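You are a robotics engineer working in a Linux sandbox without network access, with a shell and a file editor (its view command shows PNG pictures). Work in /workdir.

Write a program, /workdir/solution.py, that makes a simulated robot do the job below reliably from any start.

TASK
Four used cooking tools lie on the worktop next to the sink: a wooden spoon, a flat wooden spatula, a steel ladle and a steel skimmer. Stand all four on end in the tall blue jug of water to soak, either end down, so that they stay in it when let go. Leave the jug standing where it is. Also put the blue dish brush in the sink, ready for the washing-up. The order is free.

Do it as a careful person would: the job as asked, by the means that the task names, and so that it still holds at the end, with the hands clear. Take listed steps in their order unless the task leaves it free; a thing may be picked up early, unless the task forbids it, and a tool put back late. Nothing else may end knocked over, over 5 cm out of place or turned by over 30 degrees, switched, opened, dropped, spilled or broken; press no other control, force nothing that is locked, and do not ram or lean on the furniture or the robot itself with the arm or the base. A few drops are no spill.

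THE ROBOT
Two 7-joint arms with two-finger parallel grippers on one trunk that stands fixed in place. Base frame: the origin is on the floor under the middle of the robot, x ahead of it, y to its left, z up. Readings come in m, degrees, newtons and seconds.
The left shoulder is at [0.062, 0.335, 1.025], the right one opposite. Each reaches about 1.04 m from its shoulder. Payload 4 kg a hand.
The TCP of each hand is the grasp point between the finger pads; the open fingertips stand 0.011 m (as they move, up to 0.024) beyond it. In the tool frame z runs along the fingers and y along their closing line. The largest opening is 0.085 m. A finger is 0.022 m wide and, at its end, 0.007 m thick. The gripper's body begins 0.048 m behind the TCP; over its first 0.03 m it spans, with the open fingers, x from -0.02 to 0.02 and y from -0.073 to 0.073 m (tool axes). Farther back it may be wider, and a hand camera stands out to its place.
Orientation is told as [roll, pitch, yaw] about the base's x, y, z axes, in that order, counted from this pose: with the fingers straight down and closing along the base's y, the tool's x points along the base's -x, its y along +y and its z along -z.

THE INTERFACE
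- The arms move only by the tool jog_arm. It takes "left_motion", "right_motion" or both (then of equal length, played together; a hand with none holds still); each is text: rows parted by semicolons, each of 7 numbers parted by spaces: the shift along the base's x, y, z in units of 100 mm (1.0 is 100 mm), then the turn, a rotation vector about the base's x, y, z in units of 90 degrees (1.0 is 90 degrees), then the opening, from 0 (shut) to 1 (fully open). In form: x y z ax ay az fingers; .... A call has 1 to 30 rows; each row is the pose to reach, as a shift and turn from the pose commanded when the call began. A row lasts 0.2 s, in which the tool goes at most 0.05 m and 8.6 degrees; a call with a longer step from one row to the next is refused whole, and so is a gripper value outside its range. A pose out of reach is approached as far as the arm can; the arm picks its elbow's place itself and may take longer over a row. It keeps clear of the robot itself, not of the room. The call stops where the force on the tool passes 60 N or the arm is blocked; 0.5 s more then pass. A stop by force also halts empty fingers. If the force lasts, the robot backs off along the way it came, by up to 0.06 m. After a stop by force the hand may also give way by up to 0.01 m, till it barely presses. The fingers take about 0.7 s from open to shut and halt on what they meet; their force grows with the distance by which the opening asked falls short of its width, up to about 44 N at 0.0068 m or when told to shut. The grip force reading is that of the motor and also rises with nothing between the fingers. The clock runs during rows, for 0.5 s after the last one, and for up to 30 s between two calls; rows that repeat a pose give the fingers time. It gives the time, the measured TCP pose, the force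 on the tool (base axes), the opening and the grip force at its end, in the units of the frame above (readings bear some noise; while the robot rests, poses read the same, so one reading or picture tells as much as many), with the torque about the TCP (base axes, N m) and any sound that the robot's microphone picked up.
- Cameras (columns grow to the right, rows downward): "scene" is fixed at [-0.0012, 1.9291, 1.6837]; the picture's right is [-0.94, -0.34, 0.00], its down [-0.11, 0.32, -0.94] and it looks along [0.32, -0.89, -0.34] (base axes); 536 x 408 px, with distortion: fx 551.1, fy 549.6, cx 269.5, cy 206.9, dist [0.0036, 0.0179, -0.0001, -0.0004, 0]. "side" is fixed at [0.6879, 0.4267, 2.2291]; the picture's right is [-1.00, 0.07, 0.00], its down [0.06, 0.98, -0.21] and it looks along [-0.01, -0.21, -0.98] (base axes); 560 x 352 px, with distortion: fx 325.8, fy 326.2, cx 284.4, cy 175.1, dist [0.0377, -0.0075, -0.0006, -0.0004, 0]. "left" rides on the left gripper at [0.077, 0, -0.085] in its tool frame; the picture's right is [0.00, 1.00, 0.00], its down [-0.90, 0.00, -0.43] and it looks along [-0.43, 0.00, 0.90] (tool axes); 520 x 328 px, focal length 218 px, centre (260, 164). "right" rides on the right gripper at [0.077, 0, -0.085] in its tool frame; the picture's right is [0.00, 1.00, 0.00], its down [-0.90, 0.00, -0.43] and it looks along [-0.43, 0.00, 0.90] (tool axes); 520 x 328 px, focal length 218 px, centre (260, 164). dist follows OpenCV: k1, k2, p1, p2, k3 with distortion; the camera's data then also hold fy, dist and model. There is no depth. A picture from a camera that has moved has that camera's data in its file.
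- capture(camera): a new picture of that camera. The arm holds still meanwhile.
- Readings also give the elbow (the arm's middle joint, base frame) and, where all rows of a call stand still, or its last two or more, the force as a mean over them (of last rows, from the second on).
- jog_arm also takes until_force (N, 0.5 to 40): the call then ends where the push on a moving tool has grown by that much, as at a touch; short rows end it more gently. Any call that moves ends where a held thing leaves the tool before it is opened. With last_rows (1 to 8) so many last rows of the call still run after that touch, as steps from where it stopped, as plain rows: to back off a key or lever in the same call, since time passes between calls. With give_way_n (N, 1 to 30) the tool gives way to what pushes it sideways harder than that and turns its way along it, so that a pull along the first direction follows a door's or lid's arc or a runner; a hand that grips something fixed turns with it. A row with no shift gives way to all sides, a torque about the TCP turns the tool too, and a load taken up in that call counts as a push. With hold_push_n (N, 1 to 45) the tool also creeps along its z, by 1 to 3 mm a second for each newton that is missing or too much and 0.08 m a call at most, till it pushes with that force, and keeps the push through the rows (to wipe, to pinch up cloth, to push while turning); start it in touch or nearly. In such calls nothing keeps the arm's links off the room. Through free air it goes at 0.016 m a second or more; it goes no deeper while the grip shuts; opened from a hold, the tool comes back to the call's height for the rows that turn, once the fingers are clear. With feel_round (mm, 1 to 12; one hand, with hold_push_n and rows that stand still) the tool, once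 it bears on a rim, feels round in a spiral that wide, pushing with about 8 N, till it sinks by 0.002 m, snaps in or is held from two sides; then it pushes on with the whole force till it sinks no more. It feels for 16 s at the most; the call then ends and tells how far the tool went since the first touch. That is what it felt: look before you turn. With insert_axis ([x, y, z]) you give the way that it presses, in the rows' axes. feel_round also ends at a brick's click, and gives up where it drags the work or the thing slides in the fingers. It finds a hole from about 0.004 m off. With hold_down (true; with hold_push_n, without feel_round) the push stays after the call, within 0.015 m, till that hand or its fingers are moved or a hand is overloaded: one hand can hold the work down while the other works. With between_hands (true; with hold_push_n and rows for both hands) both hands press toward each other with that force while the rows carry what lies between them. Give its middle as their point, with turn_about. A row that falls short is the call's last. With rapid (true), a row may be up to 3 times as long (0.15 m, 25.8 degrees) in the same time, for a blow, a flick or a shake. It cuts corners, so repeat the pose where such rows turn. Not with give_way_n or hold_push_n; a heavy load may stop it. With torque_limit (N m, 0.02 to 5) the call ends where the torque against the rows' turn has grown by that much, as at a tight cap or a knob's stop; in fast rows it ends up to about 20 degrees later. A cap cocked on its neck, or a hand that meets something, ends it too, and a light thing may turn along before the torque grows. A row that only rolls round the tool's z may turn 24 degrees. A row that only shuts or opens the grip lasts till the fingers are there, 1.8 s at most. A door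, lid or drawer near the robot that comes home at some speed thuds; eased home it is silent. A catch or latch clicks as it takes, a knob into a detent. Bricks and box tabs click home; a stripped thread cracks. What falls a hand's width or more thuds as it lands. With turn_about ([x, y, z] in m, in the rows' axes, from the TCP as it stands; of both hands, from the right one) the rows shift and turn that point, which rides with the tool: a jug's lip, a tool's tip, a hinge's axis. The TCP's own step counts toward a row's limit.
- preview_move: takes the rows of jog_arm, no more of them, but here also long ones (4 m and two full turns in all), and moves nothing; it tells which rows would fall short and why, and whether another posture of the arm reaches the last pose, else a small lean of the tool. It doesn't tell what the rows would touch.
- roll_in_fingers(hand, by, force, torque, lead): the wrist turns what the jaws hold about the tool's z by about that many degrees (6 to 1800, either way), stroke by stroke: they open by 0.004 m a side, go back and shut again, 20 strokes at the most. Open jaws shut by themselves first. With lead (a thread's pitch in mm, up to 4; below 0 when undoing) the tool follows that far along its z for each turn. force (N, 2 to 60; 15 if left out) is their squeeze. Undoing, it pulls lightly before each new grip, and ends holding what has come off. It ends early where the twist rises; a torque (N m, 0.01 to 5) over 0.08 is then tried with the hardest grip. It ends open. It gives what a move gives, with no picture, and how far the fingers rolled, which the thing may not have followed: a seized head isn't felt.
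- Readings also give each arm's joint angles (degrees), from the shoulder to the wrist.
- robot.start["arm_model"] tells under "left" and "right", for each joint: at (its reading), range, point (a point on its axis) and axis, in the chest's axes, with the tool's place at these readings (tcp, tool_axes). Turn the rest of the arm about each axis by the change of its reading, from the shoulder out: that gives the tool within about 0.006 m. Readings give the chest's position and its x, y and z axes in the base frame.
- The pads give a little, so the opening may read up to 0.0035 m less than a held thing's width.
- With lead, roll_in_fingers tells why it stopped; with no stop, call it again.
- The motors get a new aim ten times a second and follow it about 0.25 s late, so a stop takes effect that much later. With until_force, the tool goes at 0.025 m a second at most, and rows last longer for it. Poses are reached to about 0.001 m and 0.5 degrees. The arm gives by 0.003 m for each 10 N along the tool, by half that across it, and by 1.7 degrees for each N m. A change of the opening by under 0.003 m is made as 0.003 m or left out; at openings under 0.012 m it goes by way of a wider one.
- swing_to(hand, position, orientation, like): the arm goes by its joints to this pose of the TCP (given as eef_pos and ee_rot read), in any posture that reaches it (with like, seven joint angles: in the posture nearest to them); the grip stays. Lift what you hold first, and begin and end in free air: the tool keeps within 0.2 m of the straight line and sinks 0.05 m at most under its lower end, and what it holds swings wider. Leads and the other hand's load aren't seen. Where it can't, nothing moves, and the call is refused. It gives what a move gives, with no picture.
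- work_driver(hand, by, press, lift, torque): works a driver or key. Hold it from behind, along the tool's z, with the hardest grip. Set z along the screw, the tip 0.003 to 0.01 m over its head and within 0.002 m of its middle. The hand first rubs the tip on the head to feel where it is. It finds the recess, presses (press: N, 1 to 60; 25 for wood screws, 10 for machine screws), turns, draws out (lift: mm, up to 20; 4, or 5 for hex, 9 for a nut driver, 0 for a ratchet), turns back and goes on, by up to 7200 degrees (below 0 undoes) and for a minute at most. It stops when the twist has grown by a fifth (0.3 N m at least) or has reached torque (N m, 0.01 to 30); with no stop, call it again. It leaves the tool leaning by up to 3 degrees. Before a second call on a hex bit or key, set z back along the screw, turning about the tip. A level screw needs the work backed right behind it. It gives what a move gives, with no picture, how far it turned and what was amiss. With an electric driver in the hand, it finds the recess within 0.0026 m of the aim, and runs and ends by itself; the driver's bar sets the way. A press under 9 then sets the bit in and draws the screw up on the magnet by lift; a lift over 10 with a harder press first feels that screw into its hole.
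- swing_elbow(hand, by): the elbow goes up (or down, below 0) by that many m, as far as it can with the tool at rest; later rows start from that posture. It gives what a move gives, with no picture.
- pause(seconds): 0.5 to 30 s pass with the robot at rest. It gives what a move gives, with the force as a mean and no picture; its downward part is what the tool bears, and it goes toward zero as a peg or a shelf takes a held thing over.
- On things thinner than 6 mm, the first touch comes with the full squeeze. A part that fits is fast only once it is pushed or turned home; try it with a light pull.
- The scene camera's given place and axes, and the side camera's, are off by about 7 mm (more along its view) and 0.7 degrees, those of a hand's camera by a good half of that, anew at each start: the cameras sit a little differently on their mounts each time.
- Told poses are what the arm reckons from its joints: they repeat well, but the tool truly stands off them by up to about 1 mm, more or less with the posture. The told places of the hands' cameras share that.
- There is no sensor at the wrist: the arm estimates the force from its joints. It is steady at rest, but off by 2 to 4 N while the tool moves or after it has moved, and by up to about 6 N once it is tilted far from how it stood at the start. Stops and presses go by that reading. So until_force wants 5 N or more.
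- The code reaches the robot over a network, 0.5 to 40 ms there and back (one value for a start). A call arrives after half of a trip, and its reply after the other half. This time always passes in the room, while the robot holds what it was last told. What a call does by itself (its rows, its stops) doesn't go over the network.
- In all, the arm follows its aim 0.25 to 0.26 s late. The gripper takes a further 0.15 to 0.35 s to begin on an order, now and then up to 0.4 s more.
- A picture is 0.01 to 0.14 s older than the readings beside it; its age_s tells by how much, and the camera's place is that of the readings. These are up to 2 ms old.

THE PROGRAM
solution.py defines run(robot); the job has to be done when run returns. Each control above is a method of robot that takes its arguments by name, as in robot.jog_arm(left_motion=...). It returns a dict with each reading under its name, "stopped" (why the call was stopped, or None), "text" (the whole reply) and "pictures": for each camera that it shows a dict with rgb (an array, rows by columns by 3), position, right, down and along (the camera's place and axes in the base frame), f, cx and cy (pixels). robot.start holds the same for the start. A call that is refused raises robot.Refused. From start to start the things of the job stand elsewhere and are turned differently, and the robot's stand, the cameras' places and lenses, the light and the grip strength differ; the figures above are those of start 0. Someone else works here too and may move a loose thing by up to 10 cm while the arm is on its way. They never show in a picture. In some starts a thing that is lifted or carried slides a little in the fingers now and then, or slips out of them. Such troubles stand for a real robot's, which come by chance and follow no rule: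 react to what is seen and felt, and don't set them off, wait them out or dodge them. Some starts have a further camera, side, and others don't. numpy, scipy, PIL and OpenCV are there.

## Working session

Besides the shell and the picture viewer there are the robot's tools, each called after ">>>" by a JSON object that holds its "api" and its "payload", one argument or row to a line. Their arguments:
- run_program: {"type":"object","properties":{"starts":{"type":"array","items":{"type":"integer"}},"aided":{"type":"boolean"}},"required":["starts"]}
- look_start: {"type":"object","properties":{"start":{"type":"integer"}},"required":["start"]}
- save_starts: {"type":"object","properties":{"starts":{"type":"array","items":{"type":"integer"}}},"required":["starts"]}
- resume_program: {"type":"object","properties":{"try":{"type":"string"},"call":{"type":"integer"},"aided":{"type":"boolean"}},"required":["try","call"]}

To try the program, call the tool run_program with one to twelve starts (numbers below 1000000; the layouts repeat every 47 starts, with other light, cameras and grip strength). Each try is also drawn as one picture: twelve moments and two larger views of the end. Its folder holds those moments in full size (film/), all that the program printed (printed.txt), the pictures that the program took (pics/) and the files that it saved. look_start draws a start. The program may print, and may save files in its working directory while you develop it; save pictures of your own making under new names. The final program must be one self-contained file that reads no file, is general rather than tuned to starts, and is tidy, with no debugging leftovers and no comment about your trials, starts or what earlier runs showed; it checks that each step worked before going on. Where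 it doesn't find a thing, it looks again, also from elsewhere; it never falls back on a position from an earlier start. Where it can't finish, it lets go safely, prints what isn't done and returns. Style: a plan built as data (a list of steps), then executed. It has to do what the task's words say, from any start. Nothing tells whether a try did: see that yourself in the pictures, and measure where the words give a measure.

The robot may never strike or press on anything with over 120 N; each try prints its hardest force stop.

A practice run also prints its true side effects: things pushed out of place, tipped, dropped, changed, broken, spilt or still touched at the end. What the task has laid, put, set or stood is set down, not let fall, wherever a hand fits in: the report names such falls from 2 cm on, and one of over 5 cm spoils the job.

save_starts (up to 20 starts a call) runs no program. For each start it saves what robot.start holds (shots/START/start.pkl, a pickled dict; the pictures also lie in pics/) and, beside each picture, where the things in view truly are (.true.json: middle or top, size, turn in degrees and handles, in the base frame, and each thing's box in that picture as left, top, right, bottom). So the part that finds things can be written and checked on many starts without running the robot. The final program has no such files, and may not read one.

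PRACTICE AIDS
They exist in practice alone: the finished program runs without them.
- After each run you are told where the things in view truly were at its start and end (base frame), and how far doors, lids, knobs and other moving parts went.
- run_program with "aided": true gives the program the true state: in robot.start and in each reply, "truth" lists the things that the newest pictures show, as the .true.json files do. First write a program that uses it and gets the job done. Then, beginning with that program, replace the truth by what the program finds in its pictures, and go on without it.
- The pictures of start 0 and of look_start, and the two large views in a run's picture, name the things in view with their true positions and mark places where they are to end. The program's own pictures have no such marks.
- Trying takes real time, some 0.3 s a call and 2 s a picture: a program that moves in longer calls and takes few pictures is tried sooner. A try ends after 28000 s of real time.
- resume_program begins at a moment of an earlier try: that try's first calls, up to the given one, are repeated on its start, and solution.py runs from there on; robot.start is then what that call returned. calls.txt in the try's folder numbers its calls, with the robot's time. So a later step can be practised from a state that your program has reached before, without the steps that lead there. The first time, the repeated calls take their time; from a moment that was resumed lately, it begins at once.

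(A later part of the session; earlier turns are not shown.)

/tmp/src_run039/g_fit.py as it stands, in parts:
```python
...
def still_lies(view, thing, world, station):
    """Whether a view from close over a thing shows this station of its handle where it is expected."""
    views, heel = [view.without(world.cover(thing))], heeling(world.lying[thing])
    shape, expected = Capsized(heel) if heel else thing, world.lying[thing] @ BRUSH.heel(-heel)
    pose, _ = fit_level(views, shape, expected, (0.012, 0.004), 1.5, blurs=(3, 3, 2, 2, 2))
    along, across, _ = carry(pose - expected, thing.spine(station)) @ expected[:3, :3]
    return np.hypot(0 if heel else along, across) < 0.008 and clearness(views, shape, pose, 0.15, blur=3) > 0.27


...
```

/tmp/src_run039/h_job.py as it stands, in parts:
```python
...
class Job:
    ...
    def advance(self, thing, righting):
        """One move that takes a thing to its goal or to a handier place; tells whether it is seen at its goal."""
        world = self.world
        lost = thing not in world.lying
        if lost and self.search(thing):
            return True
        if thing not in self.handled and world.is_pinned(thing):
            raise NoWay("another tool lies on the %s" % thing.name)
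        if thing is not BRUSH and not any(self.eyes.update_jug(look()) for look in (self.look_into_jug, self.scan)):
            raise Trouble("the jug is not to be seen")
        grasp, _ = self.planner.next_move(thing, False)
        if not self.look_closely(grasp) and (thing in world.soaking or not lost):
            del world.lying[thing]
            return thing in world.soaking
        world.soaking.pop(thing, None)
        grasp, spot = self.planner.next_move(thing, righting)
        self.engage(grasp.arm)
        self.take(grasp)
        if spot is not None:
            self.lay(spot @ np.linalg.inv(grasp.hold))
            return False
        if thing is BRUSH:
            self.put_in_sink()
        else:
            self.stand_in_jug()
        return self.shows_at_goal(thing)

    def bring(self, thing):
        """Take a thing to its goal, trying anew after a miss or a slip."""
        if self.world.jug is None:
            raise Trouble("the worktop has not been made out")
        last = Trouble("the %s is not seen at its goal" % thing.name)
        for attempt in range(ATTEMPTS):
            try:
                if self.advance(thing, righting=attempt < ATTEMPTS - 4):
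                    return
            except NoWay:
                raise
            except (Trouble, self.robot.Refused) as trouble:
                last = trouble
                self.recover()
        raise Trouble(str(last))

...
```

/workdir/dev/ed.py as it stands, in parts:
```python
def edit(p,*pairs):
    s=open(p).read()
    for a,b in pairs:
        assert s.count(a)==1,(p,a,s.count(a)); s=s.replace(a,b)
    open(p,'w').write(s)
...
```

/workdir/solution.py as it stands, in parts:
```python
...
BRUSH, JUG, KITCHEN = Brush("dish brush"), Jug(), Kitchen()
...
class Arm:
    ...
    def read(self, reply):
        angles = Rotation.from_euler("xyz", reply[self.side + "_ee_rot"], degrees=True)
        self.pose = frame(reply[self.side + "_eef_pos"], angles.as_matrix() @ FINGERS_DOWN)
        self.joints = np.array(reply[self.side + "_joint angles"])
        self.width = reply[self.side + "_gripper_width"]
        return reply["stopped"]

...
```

View /tmp/m.png

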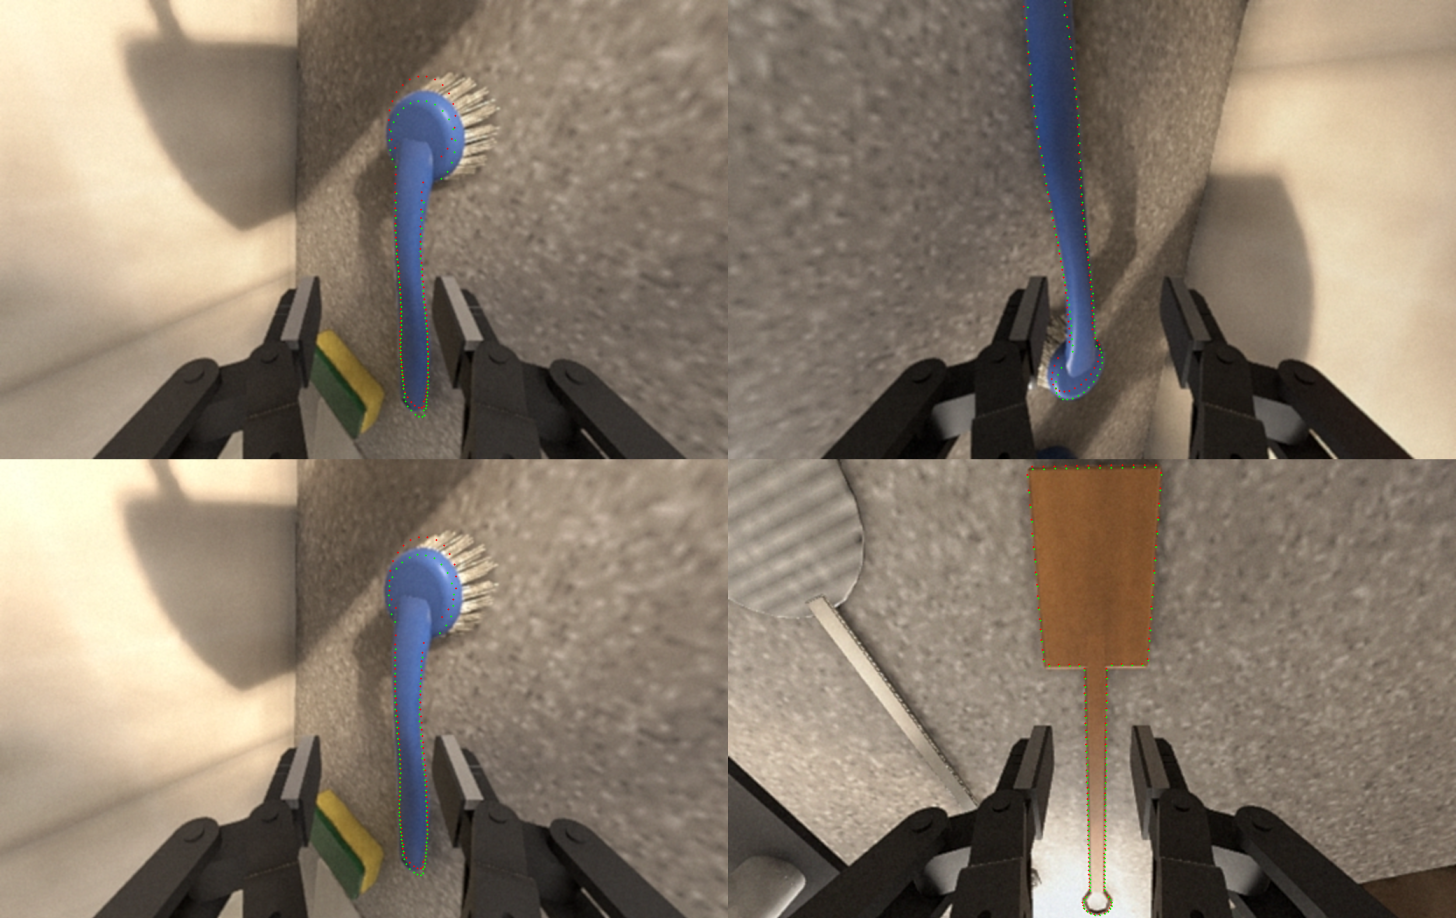

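```bash
cd /workdir && python3 - <<'PY'
exec(open('dev/ed.py').read())
edit('src/g_fit.py',("""    return np.hypot(0 if heel else along, across) < 0.008 and clearness""","""    shift = np.hypot(0.4 * along if thing is BRUSH else along, across)
    return shift < 0.008 and clearness"""))
edit('src/h_job.py',('''        """One move that takes a thing to its goal or to a handier place; tells whether it is seen at its goal."""
''','''        """One move that takes a thing to its goal, a handier place or its right side; True if seen at its goal."""
'''),
('''"""Take a thing to its goal, trying anew after a miss or a slip."""''','''"""Take a thing to its goal, trying anew after a miss or a slip. The last attempts take it as it lies."""'''))
PY
dev/build.sh final && awk 'length>120{print FILENAME": "FNR": "length}' solution.py; python3 -m pyflakes solution.py 2>&1 | head; python3 - <<'PY'
import ast,re
s=open('/workdir/solution.py').read(); t=ast.parse(s)
names=[n.name for n in ast.walk(t) if isinstance(n,(ast.FunctionDef,ast.ClassDef))]+[x.id for n in ast.walk(t) if isinstance(n,ast.Assign) for tt in n.targets for x in ast.walk(tt) if isinstance(x,ast.Name) and x.id.isupper()]
print('unused:',[n for n in set(names) if len(re.findall(r'\b'+n+r'\b',s))<2])
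PY
grep -nE "open\(|pickle|truth|print\(|start[0-9]|TODO|debug" solution.py; grep -n "#" solution.py | cut -c1-150
```

```text
1857 solution.py
python3.13: No module named pyflakes
unused: []
1857:        print("Not done: %s (%s)." % (words, trouble))
29:# ---------------------------------------------------------------- geometry
119:# ---------------------------------------------------------------- shapes of the things and of the room
123:RIGHTING = {138: 100, 102: 45}    # the brush's roll on its back and on its side, and how far to turn it back to
126:BOWL = ((1.0, -0.013), (0.77, 0.005), (0.4, 0.012))    # rings of the ladle's bowl: share of its width, height
198:    BALANCE = 0.16    # the station at which it hangs level
233:        right, left = (s < 0.2) | (self.heel > 0), (s < 0.2) | (self.heel < 0)    # bristles hide one side of the head
272:FURNITURE = np.array([                                # boxes in the kitchen's frame, the sink unit first
279:    [[0.02, -0.025, 1.11], [0.27, 0.025, 1.28]],      # tap spout
280:    [[0.19, -0.11, 0.9], [0.29, 0.05, 1.15]],         # tap body and lever
281:    [[0.285, -0.765, 1.155], [WALL, -0.675, 1.25]],   # pan that hangs on the wall
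282:    [[0.315, -0.735, 1.25], [WALL, -0.705, 1.45]],    # its handle
283:    [[0.28, -0.96, 1.44], [WALL, -0.25, 1.55]],       # hook rail
284:    [[0.15, -1.05, 1.6], [WALL, 0.3, 2.0]],           # shelf
285:    [[0.0, 0.25, 1.4], [WALL, 2, 2.2]],               # wall cupboard
286:    [[-0.25, 0.33, 0.9], [WALL, 2, 1.3]],             # things beyond the sink
288:# Boxes in the base frame: what the arms keep out of until the sink is found, and the robot's own trunk.
297:# ---------------------------------------------------------------- the arms
334:        self.mount = np.eye(4)     # how the hand's camera is off its told place
428:# ---------------------------------------------------------------- what is where, and what is in the way
559:# ---------------------------------------------------------------- planning
561:LIFT = 0.045    # how high a thing is lifted straight off the worktop
568:    pose: np.ndarray      # the TCP as the fingers shut
569:    hold: np.ndarray      # the thing in the hand's frame
571:    floor_gap: float      # the lowest fingertip corner over the worktop
572:    way: tuple            # station, flip, pitch, roll, skew
574:    onward: tuple = ()    # TCP poses that are to follow the lift
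701:    # -- ways through the air
790:    # -- into the jug
882:    # -- into the sink, or onto the worktop
1000:# ---------------------------------------------------------------- pictures
1129:# ---------------------------------------------------------------- fitting outlines to pictures
1131:CHANCE = 0.2    # the edge strength that bare worktop shows
1211:# ---------------------------------------------------------------- finding the things
1213:PLAIN = {"wood": 0.33, "blue": 0.33, "grey": 0.24}    # the clearness from which a thing counts as seen
1263:    shape, pose, value = max(fits, key=lambda f: f[2] + abs(f[0].heel) / 400)    # a gleam makes a back look narrow
1381:# ---------------------------------------------------------------- doing the job
1385:TOUCH = 6.0      # the push, in newtons, that counts as a touch
1386:EMPTY = 0.004    # fingers that shut farther than this hold nothing
1387:# Views that cover the worktop, in the kitchen's frame: x and y of the spot, yaw and tilt of the hand, distance.
1462:        self.busy = None      # the arm that is out over the worktop
1463:        self.grasp = None     # what it holds
1464:        self.trail = []       # the poses by which it has carried that
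1466:        self.doubted = []     # places that a last look has not borne out
1468:    # -- moving
1551:    # -- looking
1662:    # -- picking up and putting down
1780:    # -- the steps
```

>>> {"api": "run_program", "payload": {
  "starts": [30,31,32,33,34,35,36,37,38,39]
}}

```text
start 30: the program ran to its end; ended at 438 s after 183 calls; force stops 0; side effects: none; picture: runs/041_start30/film.png
truly, at the start (base frame, m): wooden spoon middle [0.717, -0.022, 0.904], turned 0.0 degrees; enamel jug middle [0.922, -0.318, 0.995], turned -76.0 degrees; wooden spatula middle [0.607, -0.077, 0.904], turned 0.0 degrees; ladle middle [0.725, -0.399, 0.913], turned 158.0 degrees; skimmer middle [0.627, -0.358, 0.902], turned 0.0 degrees; dish brush middle [0.803, -0.055, 0.92], turned -80.0 degrees; sink bowl inside top [0.817, 0.39, 0.73], turned -90.0 degrees
truly, at the end (base frame, m): wooden spoon middle [0.892, -0.3, 1.051], turned -118.0 degrees; enamel jug middle [0.922, -0.318, 0.995], turned -76.0 degrees; wooden spatula middle [0.943, -0.308, 1.057], turned -124.0 degrees; ladle middle [0.934, -0.277, 1.051], turned -49.0 degrees; skimmer middle [0.921, -0.322, 1.062], turned -126.0 degrees; dish brush middle [0.814, 0.355, 0.75], turned -48.0 degrees; sink bowl inside top [0.817, 0.39, 0.73], turned -90.0 degrees
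truly, parts that move: tap lever turns from 0 (shut) to 40 (open) degrees: -0 at the start, -0 to -0 on the way, -0 at the end; tap spout turns from 0 (shut) to 60 (open) degrees: 0 at the start, 0 to 0 on the way, 0 at the end; sink unit cupboard door turns from 0 (shut) to 94 (open) degrees: 0 at the start, 0 to 0 on the way, 0 at the end

start 31: the program ran to its end; ended at 109 s after 46 calls; force stops 0; side effects: none; picture: runs/041_start31/film.png
truly, at the start (base frame, m): wooden spoon middle [0.491, -0.452, 0.904], turned -45.0 degrees; enamel jug middle [0.595, -0.825, 0.995], turned 108.0 degrees; wooden spatula middle [0.375, -0.413, 0.904], turned -45.0 degrees; ladle middle [0.231, -0.724, 0.913], turned 113.0 degrees; skimmer middle [0.19, -0.626, 0.902], turned -45.0 degrees; dish brush middle [0.528, -0.641, 0.92], turned 51.0 degrees; sink bowl inside top [0.853, -0.231, 0.73], turned -135.0 degrees
truly, at the end (base frame, m): wooden spoon middle [0.491, -0.452, 0.904], turned -45.0 degrees; enamel jug middle [0.595, -0.825, 0.995], turned 108.0 degrees; wooden spatula middle [0.375, -0.413, 0.904], turned -45.0 degrees; ladle middle [0.231, -0.724, 0.913], turned 113.0 degrees; skimmer middle [0.19, -0.626, 0.902], turned -45.0 degrees; dish brush middle [0.528, -0.641, 0.92], turned 51.0 degrees; sink bowl inside top [0.853, -0.231, 0.73], turned -135.0 degrees
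truly, parts that move: tap spout turns from 0 (shut) to 60 (open) degrees: 0 at the start, 0 to 0 on the way, 0 at the end; filter coffee maker switch turns from -12 (shut) to 12 (open) degrees: -12 at the start, -12 to -12 on the way, -12 at the end; tap lever turns from 0 (shut) to 40 (open) degrees: -0 at the start, -0 to -0 on the way, -0 at the end
Not done: look over the worktop (the jug is not to be seen).
Not done: put the dish brush in the sink (the worktop has not been made out).
Not done: stand the wooden spatula in the jug (the worktop has not been made out).
Not done: stand the ladle in the jug (the worktop has not been made out).
Not done: stand the skimmer in the jug (the worktop has not been made out).
Not done: stand the wooden spoon in the jug (the worktop has not been made out).

start 32: the program ran to its end; ended at 414 s after 183 calls; force stops 0; side effects: none; picture: runs/041_start32/film.png
truly, at the start (base frame, m): wooden spoon middle [0.667, 0.078, 0.904], turned 0.0 degrees; enamel jug middle [0.913, -0.109, 0.995], turned 132.0 degrees; wooden spatula middle [0.557, 0.023, 0.904], turned 0.0 degrees; ladle middle [0.675, -0.299, 0.913], turned 158.0 degrees; skimmer middle [0.577, -0.258, 0.902], turned 0.0 degrees; dish brush middle [0.747, 0.107, 0.92], turned -92.0 degrees; sink bowl inside top [0.767, 0.49, 0.73], turned -90.0 degrees
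truly, at the end (base frame, m): wooden spoon middle [0.935, -0.146, 1.05], turned -100.0 degrees; enamel jug middle [0.914, -0.105, 0.995], turned 129.0 degrees; wooden spatula middle [0.96, -0.12, 1.057], turned -77.0 degrees; ladle middle [0.951, -0.135, 1.053], turned -84.0 degrees; skimmer middle [0.936, -0.099, 1.062], turned -69.0 degrees; dish brush middle [0.769, 0.411, 0.75], turned -31.0 degrees; sink bowl inside top [0.767, 0.49, 0.73], turned -90.0 degrees
truly, parts that move: tap lever turns from 0 (shut) to 40 (open) degrees: -0 at the start, -0 to -0 on the way, -0 at the end; tap spout turns from 0 (shut) to 60 (open) degrees: 0 at the start, 0 to 0 on the way, 0 at the end; sink unit cupboard door turns from 0 (shut) to 94 (open) degrees: 0 at the start, 0 to 0 on the way, 0 at the end

start 33: the program ran to its end; ended at 454 s after 199 calls; force stops 0; side effects: none; picture: runs/041_start33/film.png
truly, at the start (base frame, m): wooden spoon middle [0.667, 0.078, 0.904], turned 0.0 degrees; enamel jug middle [0.903, -0.328, 0.995], turned 23.0 degrees; wooden spatula middle [0.557, 0.023, 0.904], turned 0.0 degrees; ladle middle [0.675, -0.299, 0.913], turned 158.0 degrees; skimmer middle [0.577, -0.258, 0.902], turned 0.0 degrees; dish brush middle [0.784, 0.057, 0.92], turned -83.0 degrees; sink bowl inside top [0.767, 0.49, 0.73], turned -90.0 degrees
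truly, at the end (base frame, m): wooden spoon middle [0.886, -0.326, 1.053], turned -38.0 degrees; enamel jug middle [0.903, -0.328, 0.995], turned 23.0 degrees; wooden spatula middle [0.907, -0.339, 1.054], turned -107.0 degrees; ladle middle [0.9, -0.321, 1.052], turned -58.0 degrees; skimmer middle [0.861, -0.311, 1.064], turned 21.0 degrees; dish brush middle [0.776, 0.409, 0.75], turned 12.0 degrees; sink bowl inside top [0.767, 0.49, 0.73], turned -90.0 degrees
truly, parts that move: tap lever turns from 0 (shut) to 40 (open) degrees: -0 at the start, -0 to -0 on the way, -0 at the end; tap spout turns from 0 (shut) to 60 (open) degrees: 0 at the start, 0 to 0 on the way, 0 at the end; sink unit cupboard door turns from 0 (shut) to 94 (open) degrees: 0 at the start, 0 to 0 on the way, 0 at the end

start 34: the program ran to its end; ended at 387 s after 168 calls; force stops 0; side effects: none; picture: runs/041_start34/film.png
truly, at the start (base frame, m): wooden spoon middle [0.667, 0.028, 0.904], turned 0.0 degrees; enamel jug middle [0.984, -0.313, 0.995], turned 14.0 degrees; wooden spatula middle [0.557, -0.027, 0.904], turned 0.0 degrees; ladle middle [0.675, -0.349, 0.913], turned 158.0 degrees; skimmer middle [0.577, -0.308, 0.902], turned 0.0 degrees; dish brush middle [0.802, -0.037, 0.92], turned -97.0 degrees; sink bowl inside top [0.767, 0.44, 0.73], turned -90.0 degrees
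truly, at the end (base frame, m): wooden spoon middle [0.964, -0.323, 1.053], turned -127.0 degrees; enamel jug middle [0.984, -0.313, 0.995], turned 14.0 degrees; wooden spatula middle [0.988, -0.329, 1.057], turned -110.0 degrees; ladle middle [0.973, -0.34, 1.053], turned -121.0 degrees; skimmer middle [0.971, -0.295, 1.062], turned -83.0 degrees; dish brush middle [0.774, 0.351, 0.75], turned -36.0 degrees; sink bowl inside top [0.767, 0.44, 0.73], turned -90.0 degrees
truly, parts that move: tap lever turns from 0 (shut) to 40 (open) degrees: -0 at the start, -0 to -0 on the way, -0 at the end; tap spout turns from 0 (shut) to 60 (open) degrees: 0 at the start, 0 to 0 on the way, 0 at the end

start 35: the program ran to its end; ended at 691 s after 299 calls; force stops 0; side effects: none; picture: runs/041_start35/film.png
truly, at the start (base frame, m): wooden spoon middle [0.667, -0.022, 0.904], turned 0.0 degrees; enamel jug middle [0.942, -0.335, 0.995], turned -94.0 degrees; wooden spatula middle [0.557, -0.077, 0.904], turned 0.0 degrees; ladle middle [0.675, -0.399, 0.913], turned 158.0 degrees; skimmer middle [0.577, -0.358, 0.902], turned 0.0 degrees; dish brush middle [0.881, -0.116, 0.92], turned -168.0 degrees; sink bowl inside top [0.767, 0.39, 0.73], turned -90.0 degrees
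truly, at the end (base frame, m): wooden spoon middle [0.953, -0.316, 1.052], turned 56.0 degrees; enamel jug middle [0.942, -0.335, 0.995], turned -94.0 degrees; wooden spatula middle [0.973, -0.306, 1.057], turned 98.0 degrees; ladle middle [0.959, -0.292, 1.053], turned -71.0 degrees; skimmer middle [0.948, -0.336, 1.062], turned -131.0 degrees; dish brush middle [0.804, 0.403, 0.75], turned -122.0 degrees; sink bowl inside top [0.767, 0.39, 0.73], turned -90.0 degrees
truly, parts that move: tap lever turns from 0 (shut) to 40 (open) degrees: -0 at the start, -0 to -0 on the way, -0 at the end; tap spout turns from 0 (shut) to 60 (open) degrees: 0 at the start, 0 to 0 on the way, 0 at the end

start 36: the program ran to its end; ended at 463 s after 207 calls; force stops 0; side effects: none; picture: runs/041_start36/film.png
truly, at the start (base frame, m): wooden spoon middle [0.667, 0.078, 0.904], turned 0.0 degrees; enamel jug middle [0.903, -0.25, 0.995], turned -157.0 degrees; wooden spatula middle [0.557, 0.023, 0.904], turned 0.0 degrees; ladle middle [0.675, -0.299, 0.913], turned 158.0 degrees; skimmer middle [0.577, -0.258, 0.902], turned 0.0 degrees; dish brush middle [0.88, 0.125, 0.921], turned -75.0 degrees; sink bowl inside top [0.767, 0.49, 0.73], turned -90.0 degrees
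truly, at the end (base frame, m): wooden spoon middle [0.934, -0.232, 1.052], turned -26.0 degrees; enamel jug middle [0.903, -0.25, 0.995], turned -157.0 degrees; wooden spatula middle [0.954, -0.24, 1.054], turned -107.0 degrees; ladle middle [0.939, -0.215, 1.053], turned -38.0 degrees; skimmer middle [0.911, -0.217, 1.06], turned 26.0 degrees; dish brush middle [0.769, 0.41, 0.75], turned -35.0 degrees; sink bowl inside top [0.767, 0.49, 0.73], turned -90.0 degrees
truly, parts that move: tap lever turns from 0 (shut) to 40 (open) degrees: -0 at the start, -0 to -0 on the way, -0 at the end; tap spout turns from 0 (shut) to 60 (open) degrees: 0 at the start, 0 to 0 on the way, 0 at the end; sink unit cupboard door turns from 0 (shut) to 94 (open) degrees: 0 at the start, 0 to 0 on the way, 0 at the end

start 37: the program ran to its end; ended at 493 s after 204 calls; force stops 0; side effects: none; picture: runs/041_start37/film.png
truly, at the start (base frame, m): wooden spoon middle [0.717, 0.028, 0.904], turned 0.0 degrees; enamel jug middle [0.956, -0.297, 0.995], turned -41.0 degrees; wooden spatula middle [0.607, -0.027, 0.904], turned 0.0 degrees; ladle middle [0.725, -0.349, 0.913], turned 158.0 degrees; skimmer middle [0.627, -0.308, 0.902], turned 0.0 degrees; dish brush middle [0.997, -0.079, 0.92], turned -178.0 degrees; sink bowl inside top [0.817, 0.44, 0.73], turned -90.0 degrees
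truly, at the end (base frame, m): wooden spoon middle [0.943, -0.272, 1.052], turned -31.0 degrees; enamel jug middle [0.956, -0.297, 0.995], turned -41.0 degrees; wooden spatula middle [0.963, -0.281, 1.053], turned -94.0 degrees; ladle middle [0.95, -0.258, 1.052], turned -43.0 degrees; skimmer middle [0.932, -0.255, 1.062], turned -24.0 degrees; dish brush middle [0.813, 0.405, 0.75], turned 120.0 degrees; sink bowl inside top [0.817, 0.44, 0.73], turned -90.0 degrees
truly, parts that move: tap lever turns from 0 (shut) to 40 (open) degrees: -0 at the start, -0 to -0 on the way, -0 at the end; tap spout turns from 0 (shut) to 60 (open) degrees: 0 at the start, 0 to 0 on the way, 0 at the end; sink unit cupboard door turns from 0 (shut) to 94 (open) degrees: 0 at the start, 0 to 0 on the way, 0 at the end

start 38: the program ran to its end; ended at 427 s after 184 calls; force stops 0; side effects: none; picture: runs/041_start38/film.png
truly, at the start (base frame, m): wooden spoon middle [0.667, 0.078, 0.904], turned 0.0 degrees; enamel jug middle [0.993, -0.125, 0.995], turned 54.0 degrees; wooden spatula middle [0.557, 0.023, 0.904], turned 0.0 degrees; ladle middle [0.675, -0.299, 0.913], turned 158.0 degrees; skimmer middle [0.577, -0.258, 0.902], turned 0.0 degrees; dish brush middle [0.856, 0.026, 0.92], turned 88.0 degrees; sink bowl inside top [0.767, 0.49, 0.73], turned -90.0 degrees
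truly, at the end (base frame, m): wooden spoon middle [0.962, -0.131, 1.049], turned -21.0 degrees; enamel jug middle [0.994, -0.125, 0.995], turned 54.0 degrees; wooden spatula middle [0.997, -0.127, 1.054], turned -31.0 degrees; ladle middle [0.976, -0.121, 1.053], turned -23.0 degrees; skimmer middle [1.003, -0.136, 1.062], turned -29.0 degrees; dish brush middle [0.763, 0.449, 0.75], turned -148.0 degrees; sink bowl inside top [0.767, 0.49, 0.73], turned -90.0 degrees
truly, parts that move: tap lever turns from 0 (shut) to 40 (open) degrees: -0 at the start, -0 to -0 on the way, -0 at the end; tap spout turns from 0 (shut) to 60 (open) degrees: 0 at the start, 0 to 0 on the way, 0 at the end; right sink unit sink cupboard door turns from 0 (shut) to 94 (open) degrees: 0 at the start, 0 to 0 on the way, 0 at the end; sink unit cupboard door turns from 0 (shut) to 94 (open) degrees: 0 at the start, 0 to 0 on the way, 0 at the end

start 39: the program ran to its end; ended at 37 s after 19 calls; force stops 0; side effects: none; picture: runs/041_start39/film.png
truly, at the start (base frame, m): wooden spoon middle [0.311, 0.633, 0.904], turned 45.0 degrees; enamel jug middle [0.75, 0.72, 0.995], turned -26.0 degrees; wooden spatula middle [0.272, 0.516, 0.904], turned 45.0 degrees; ladle middle [0.583, 0.372, 0.913], turned -157.0 degrees; skimmer middle [0.485, 0.331, 0.902], turned 45.0 degrees; dish brush middle [0.378, 0.764, 0.92], turned 165.0 degrees; sink bowl inside top [0.09, 0.995, 0.73], turned -45.0 degrees
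truly, at the end (base frame, m): wooden spoon middle [0.311, 0.633, 0.904], turned 45.0 degrees; enamel jug middle [0.75, 0.72, 0.995], turned -26.0 degrees; wooden spatula middle [0.272, 0.516, 0.904], turned 45.0 degrees; ladle middle [0.583, 0.372, 0.913], turned -157.0 degrees; skimmer middle [0.485, 0.331, 0.902], turned 45.0 degrees; dish brush middle [0.378, 0.764, 0.92], turned 165.0 degrees; sink bowl inside top [0.09, 0.995, 0.73], turned -45.0 degrees
Not done: look over the worktop (the sink is not to be seen).
Not done: put the dish brush in the sink (the worktop has not been made out).
Not done: stand the wooden spatula in the jug (the worktop has not been made out).
Not done: stand the ladle in the jug (the worktop has not been made out).
Not done: stand the skimmer in the jug (the worktop has not been made out).
Not done: stand the wooden spoon in the jug (the worktop has not been made out).
```

```bash
cd /workdir; ls runs/041_start31 runs/041_start31/pics runs/041_start39/pics; cut -c1-200 runs/041_start31/calls.txt; echo; cut -c1-200 runs/041_start39/calls.txt; cat runs/041_start39/pics/$(ls runs/041_start39/pics | grep json | tail -1); cat dev/mont.py dev/truth.py dev/tconv.py
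```

```text
runs/041_start31:
calls.txt
film
film.png
pics
printed.txt
solution.py

runs/041_start31/pics:
000_left.json
000_left.png
000_right.json
000_right.png
000_scene.json
000_scene.png
000_side.json
000_side.png
005_left.json
005_left.png
008_left.json
008_left.png
012_right.json
012_right.png
014_right.json
014_right.png
017_left.json
017_left.png
019_left.json
019_left.png
022_right.json
022_right.png
024_right.json
024_right.png
027_right.json
027_right.png
029_right.json
029_right.png
032_right.json
032_right.png
034_right.json
034_right.png
038_right.json
038_right.png
041_right.json
041_right.png
043_right.json
043_right.png
046_right.json
046_right.png
049_right.json
049_right.png
051_right.json
051_right.png
054_right.json
054_right.png
056_right.json
056_right.png

runs/041_start39/pics:
000_left.json
000_left.png
000_right.json
000_right.png
000_scene.json
000_scene.png
000_side.json
000_side.png
004_left.json
004_left.png
006_left.json
006_left.png
011_right.json
011_right.png
014_right.json
014_right.png
016_left.json
016_left.png
019_left.json
019_left.png
021_right.json
021_right.png
024_right.json
024_right.png
1 3.3 s swing_to
2 6.5 s swing_to
3 10.0 s swing_to
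4 10.0 s capture
5 11.6 s swing_to
6 11.6 s capture
7 15.8 s swing_to
8 19.9 s swing_to
9 19.9 s capture
10 22.7 s swing_to
11 22.8 s capture
12 27.7 s swing_to
13 27.7 s capture
14 31.4 s swing_to
15 31.4 s capture
16 33.9 s swing_to
17 33.9 s capture
18 37.6 s swing_to
19 37.6 s capture
20 48.2 s swing_to
21 48.2 s capture
22 51.9 s swing_to
23 52.0 s capture
24 55.6 s swing_to
25 55.6 s capture
26 58.0 s swing_to
27 58.0 s capture
28 66.5 s swing_to
29 70.4 s swing_to
30 70.4 s capture
31 74.5 s swing_to
32 74.5 s capture
33 78.5 s swing_to
34 78.5 s capture
35 83.0 s swing_to
36 83.0 s capture
37 89.4 s swing_to
38 89.4 s capture
39 92.7 s swing_to
40 92.7 s capture
41 95.5 s swing_to
42 95.5 s capture
43 98.6 s swing_to
44 98.6 s capture
45 105.6 s swing_to
46 109.0 s swing_to

1 4.4 s swing_to
2 8.8 s swing_to
3 8.8 s capture
4 11.1 s swing_to
5 11.1 s capture
6 12.6 s swing_to
7 16.3 s swing_to
8 20.1 s swing_to
9 20.1 s capture
10 22.8 s swing_to
11 22.9 s capture
12 27.5 s swing_to
13 27.5 s capture
14 31.1 s swing_to
15 31.1 s capture
16 33.5 s swing_to
17 33.5 s capture
18 37.2 s swing_to
19 37.2 s capture
{"position": [0.2302, -0.6276, 1.4374], "right": [-0.8652, -0.5016, 0.0018], "down": [-0.4038, 0.6943, -0.5957], "along": [0.2975, -0.516, -0.8033], "f": 217.7, "cx": 260.0, "cy": 164.0, "age_s": 0.04}import sys, cv2, numpy as np, pickle
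def load(f):
    if f.endswith('.pkl'):
        r=pickle.load(open(f,'rb')); return list(r['pictures'].values())[0]['rgb'][...,::-1].copy()
    return cv2.imread(f)
out,cols,sc=sys.argv[1],int(sys.argv[2]),float(sys.argv[3])
ims=[load(f) for f in sys.argv[4:]]
h=max(i.shape[0] for i in ims); w=max(i.shape[1] for i in ims)
L=[]
for f,i in zip(sys.argv[4:],ims):
    c=np.zeros((h,w,3),np.uint8); c[:i.shape[0],:i.shape[1]]=i
    c=cv2.resize(c,None,fx=sc,fy=sc,interpolation=cv2.INTER_CUBIC if sc>1 else cv2.INTER_AREA)
    cv2.putText(c,f.split('/')[-1][:40],(3,12),0,0.4,(0,255,255),1); L.append(c)
while len(L)%cols: L.append(np.zeros_like(L[0]))
cv2.imwrite(out,np.vstack([np.hstack(L[r:r+cols]) for r in range(0,len(L),cols)]))
import json, glob, pickle
def truth_of(i):
    T={}
    for f in glob.glob(f'/workdir/shots/{i}/pics/*.true.json'):
        for t in json.load(open(f))['things']: T[t['name']]=t
    return T

BYNAME = {t.name: t for t in (SPATULA, SPOON, LADLE, SKIMMER, BRUSH)}
def true_pose(t):
    n=t['name']
    if n=='sink bowl inside': return frame([*t['top'][:2],0],turn(UP,t['yaw']+90))
    if n=='enamel jug': return frame([*t['centre'][:2],t['foot_top_z'][0]],turn(UP,t['yaw']))@frame([-0.025,0,0])
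    if n=='dish brush': return frame([*t['centre'][:2],t['centre'][2]-0.02],turn(UP,t['yaw']))@frame([-0.125,0,0])
    th=BYNAME[n]
    R=turn(UP,t['yaw']+90)@turn(EY,-(t['tilt']-90))
    return frame(t['centre'],R)@frame([-th.length/2,0,0])
```

View /workdir/runs/041_start39/film.png

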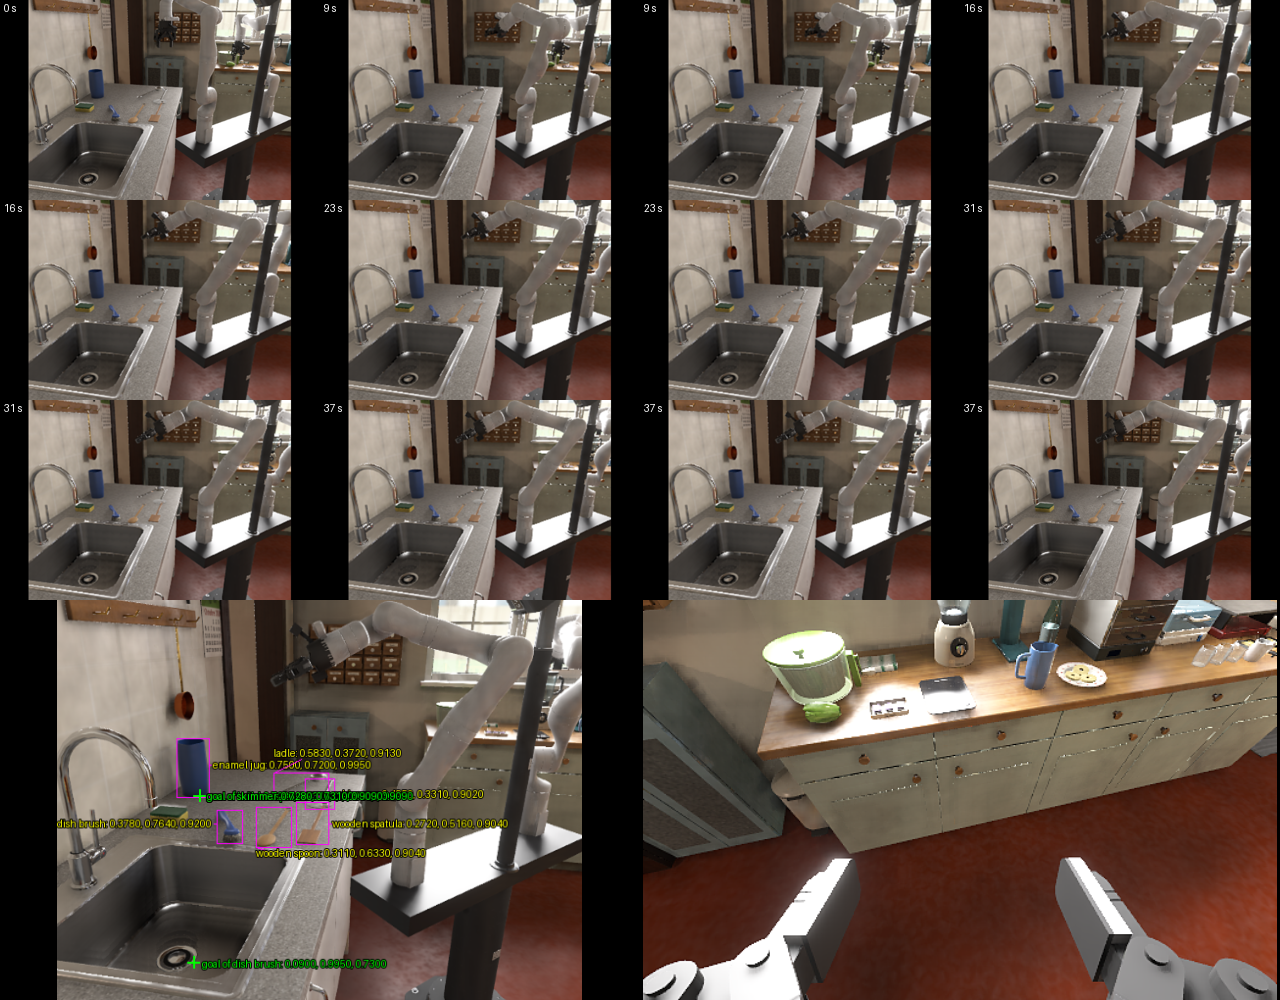

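```bash
cd /workdir && python3 dev/mont.py /tmp/m39.png 4 0.8 $(ls runs/041_start39/pics/*.png | grep -v 000_) runs/041_start39/pics/000_*.png && python3 dev/mont.py /tmp/m31.png 4 0.75 $(ls runs/041_start31/pics/*.png | grep -v 000_) runs/041_start31/pics/000_*.png
```

```text
(no output)
```

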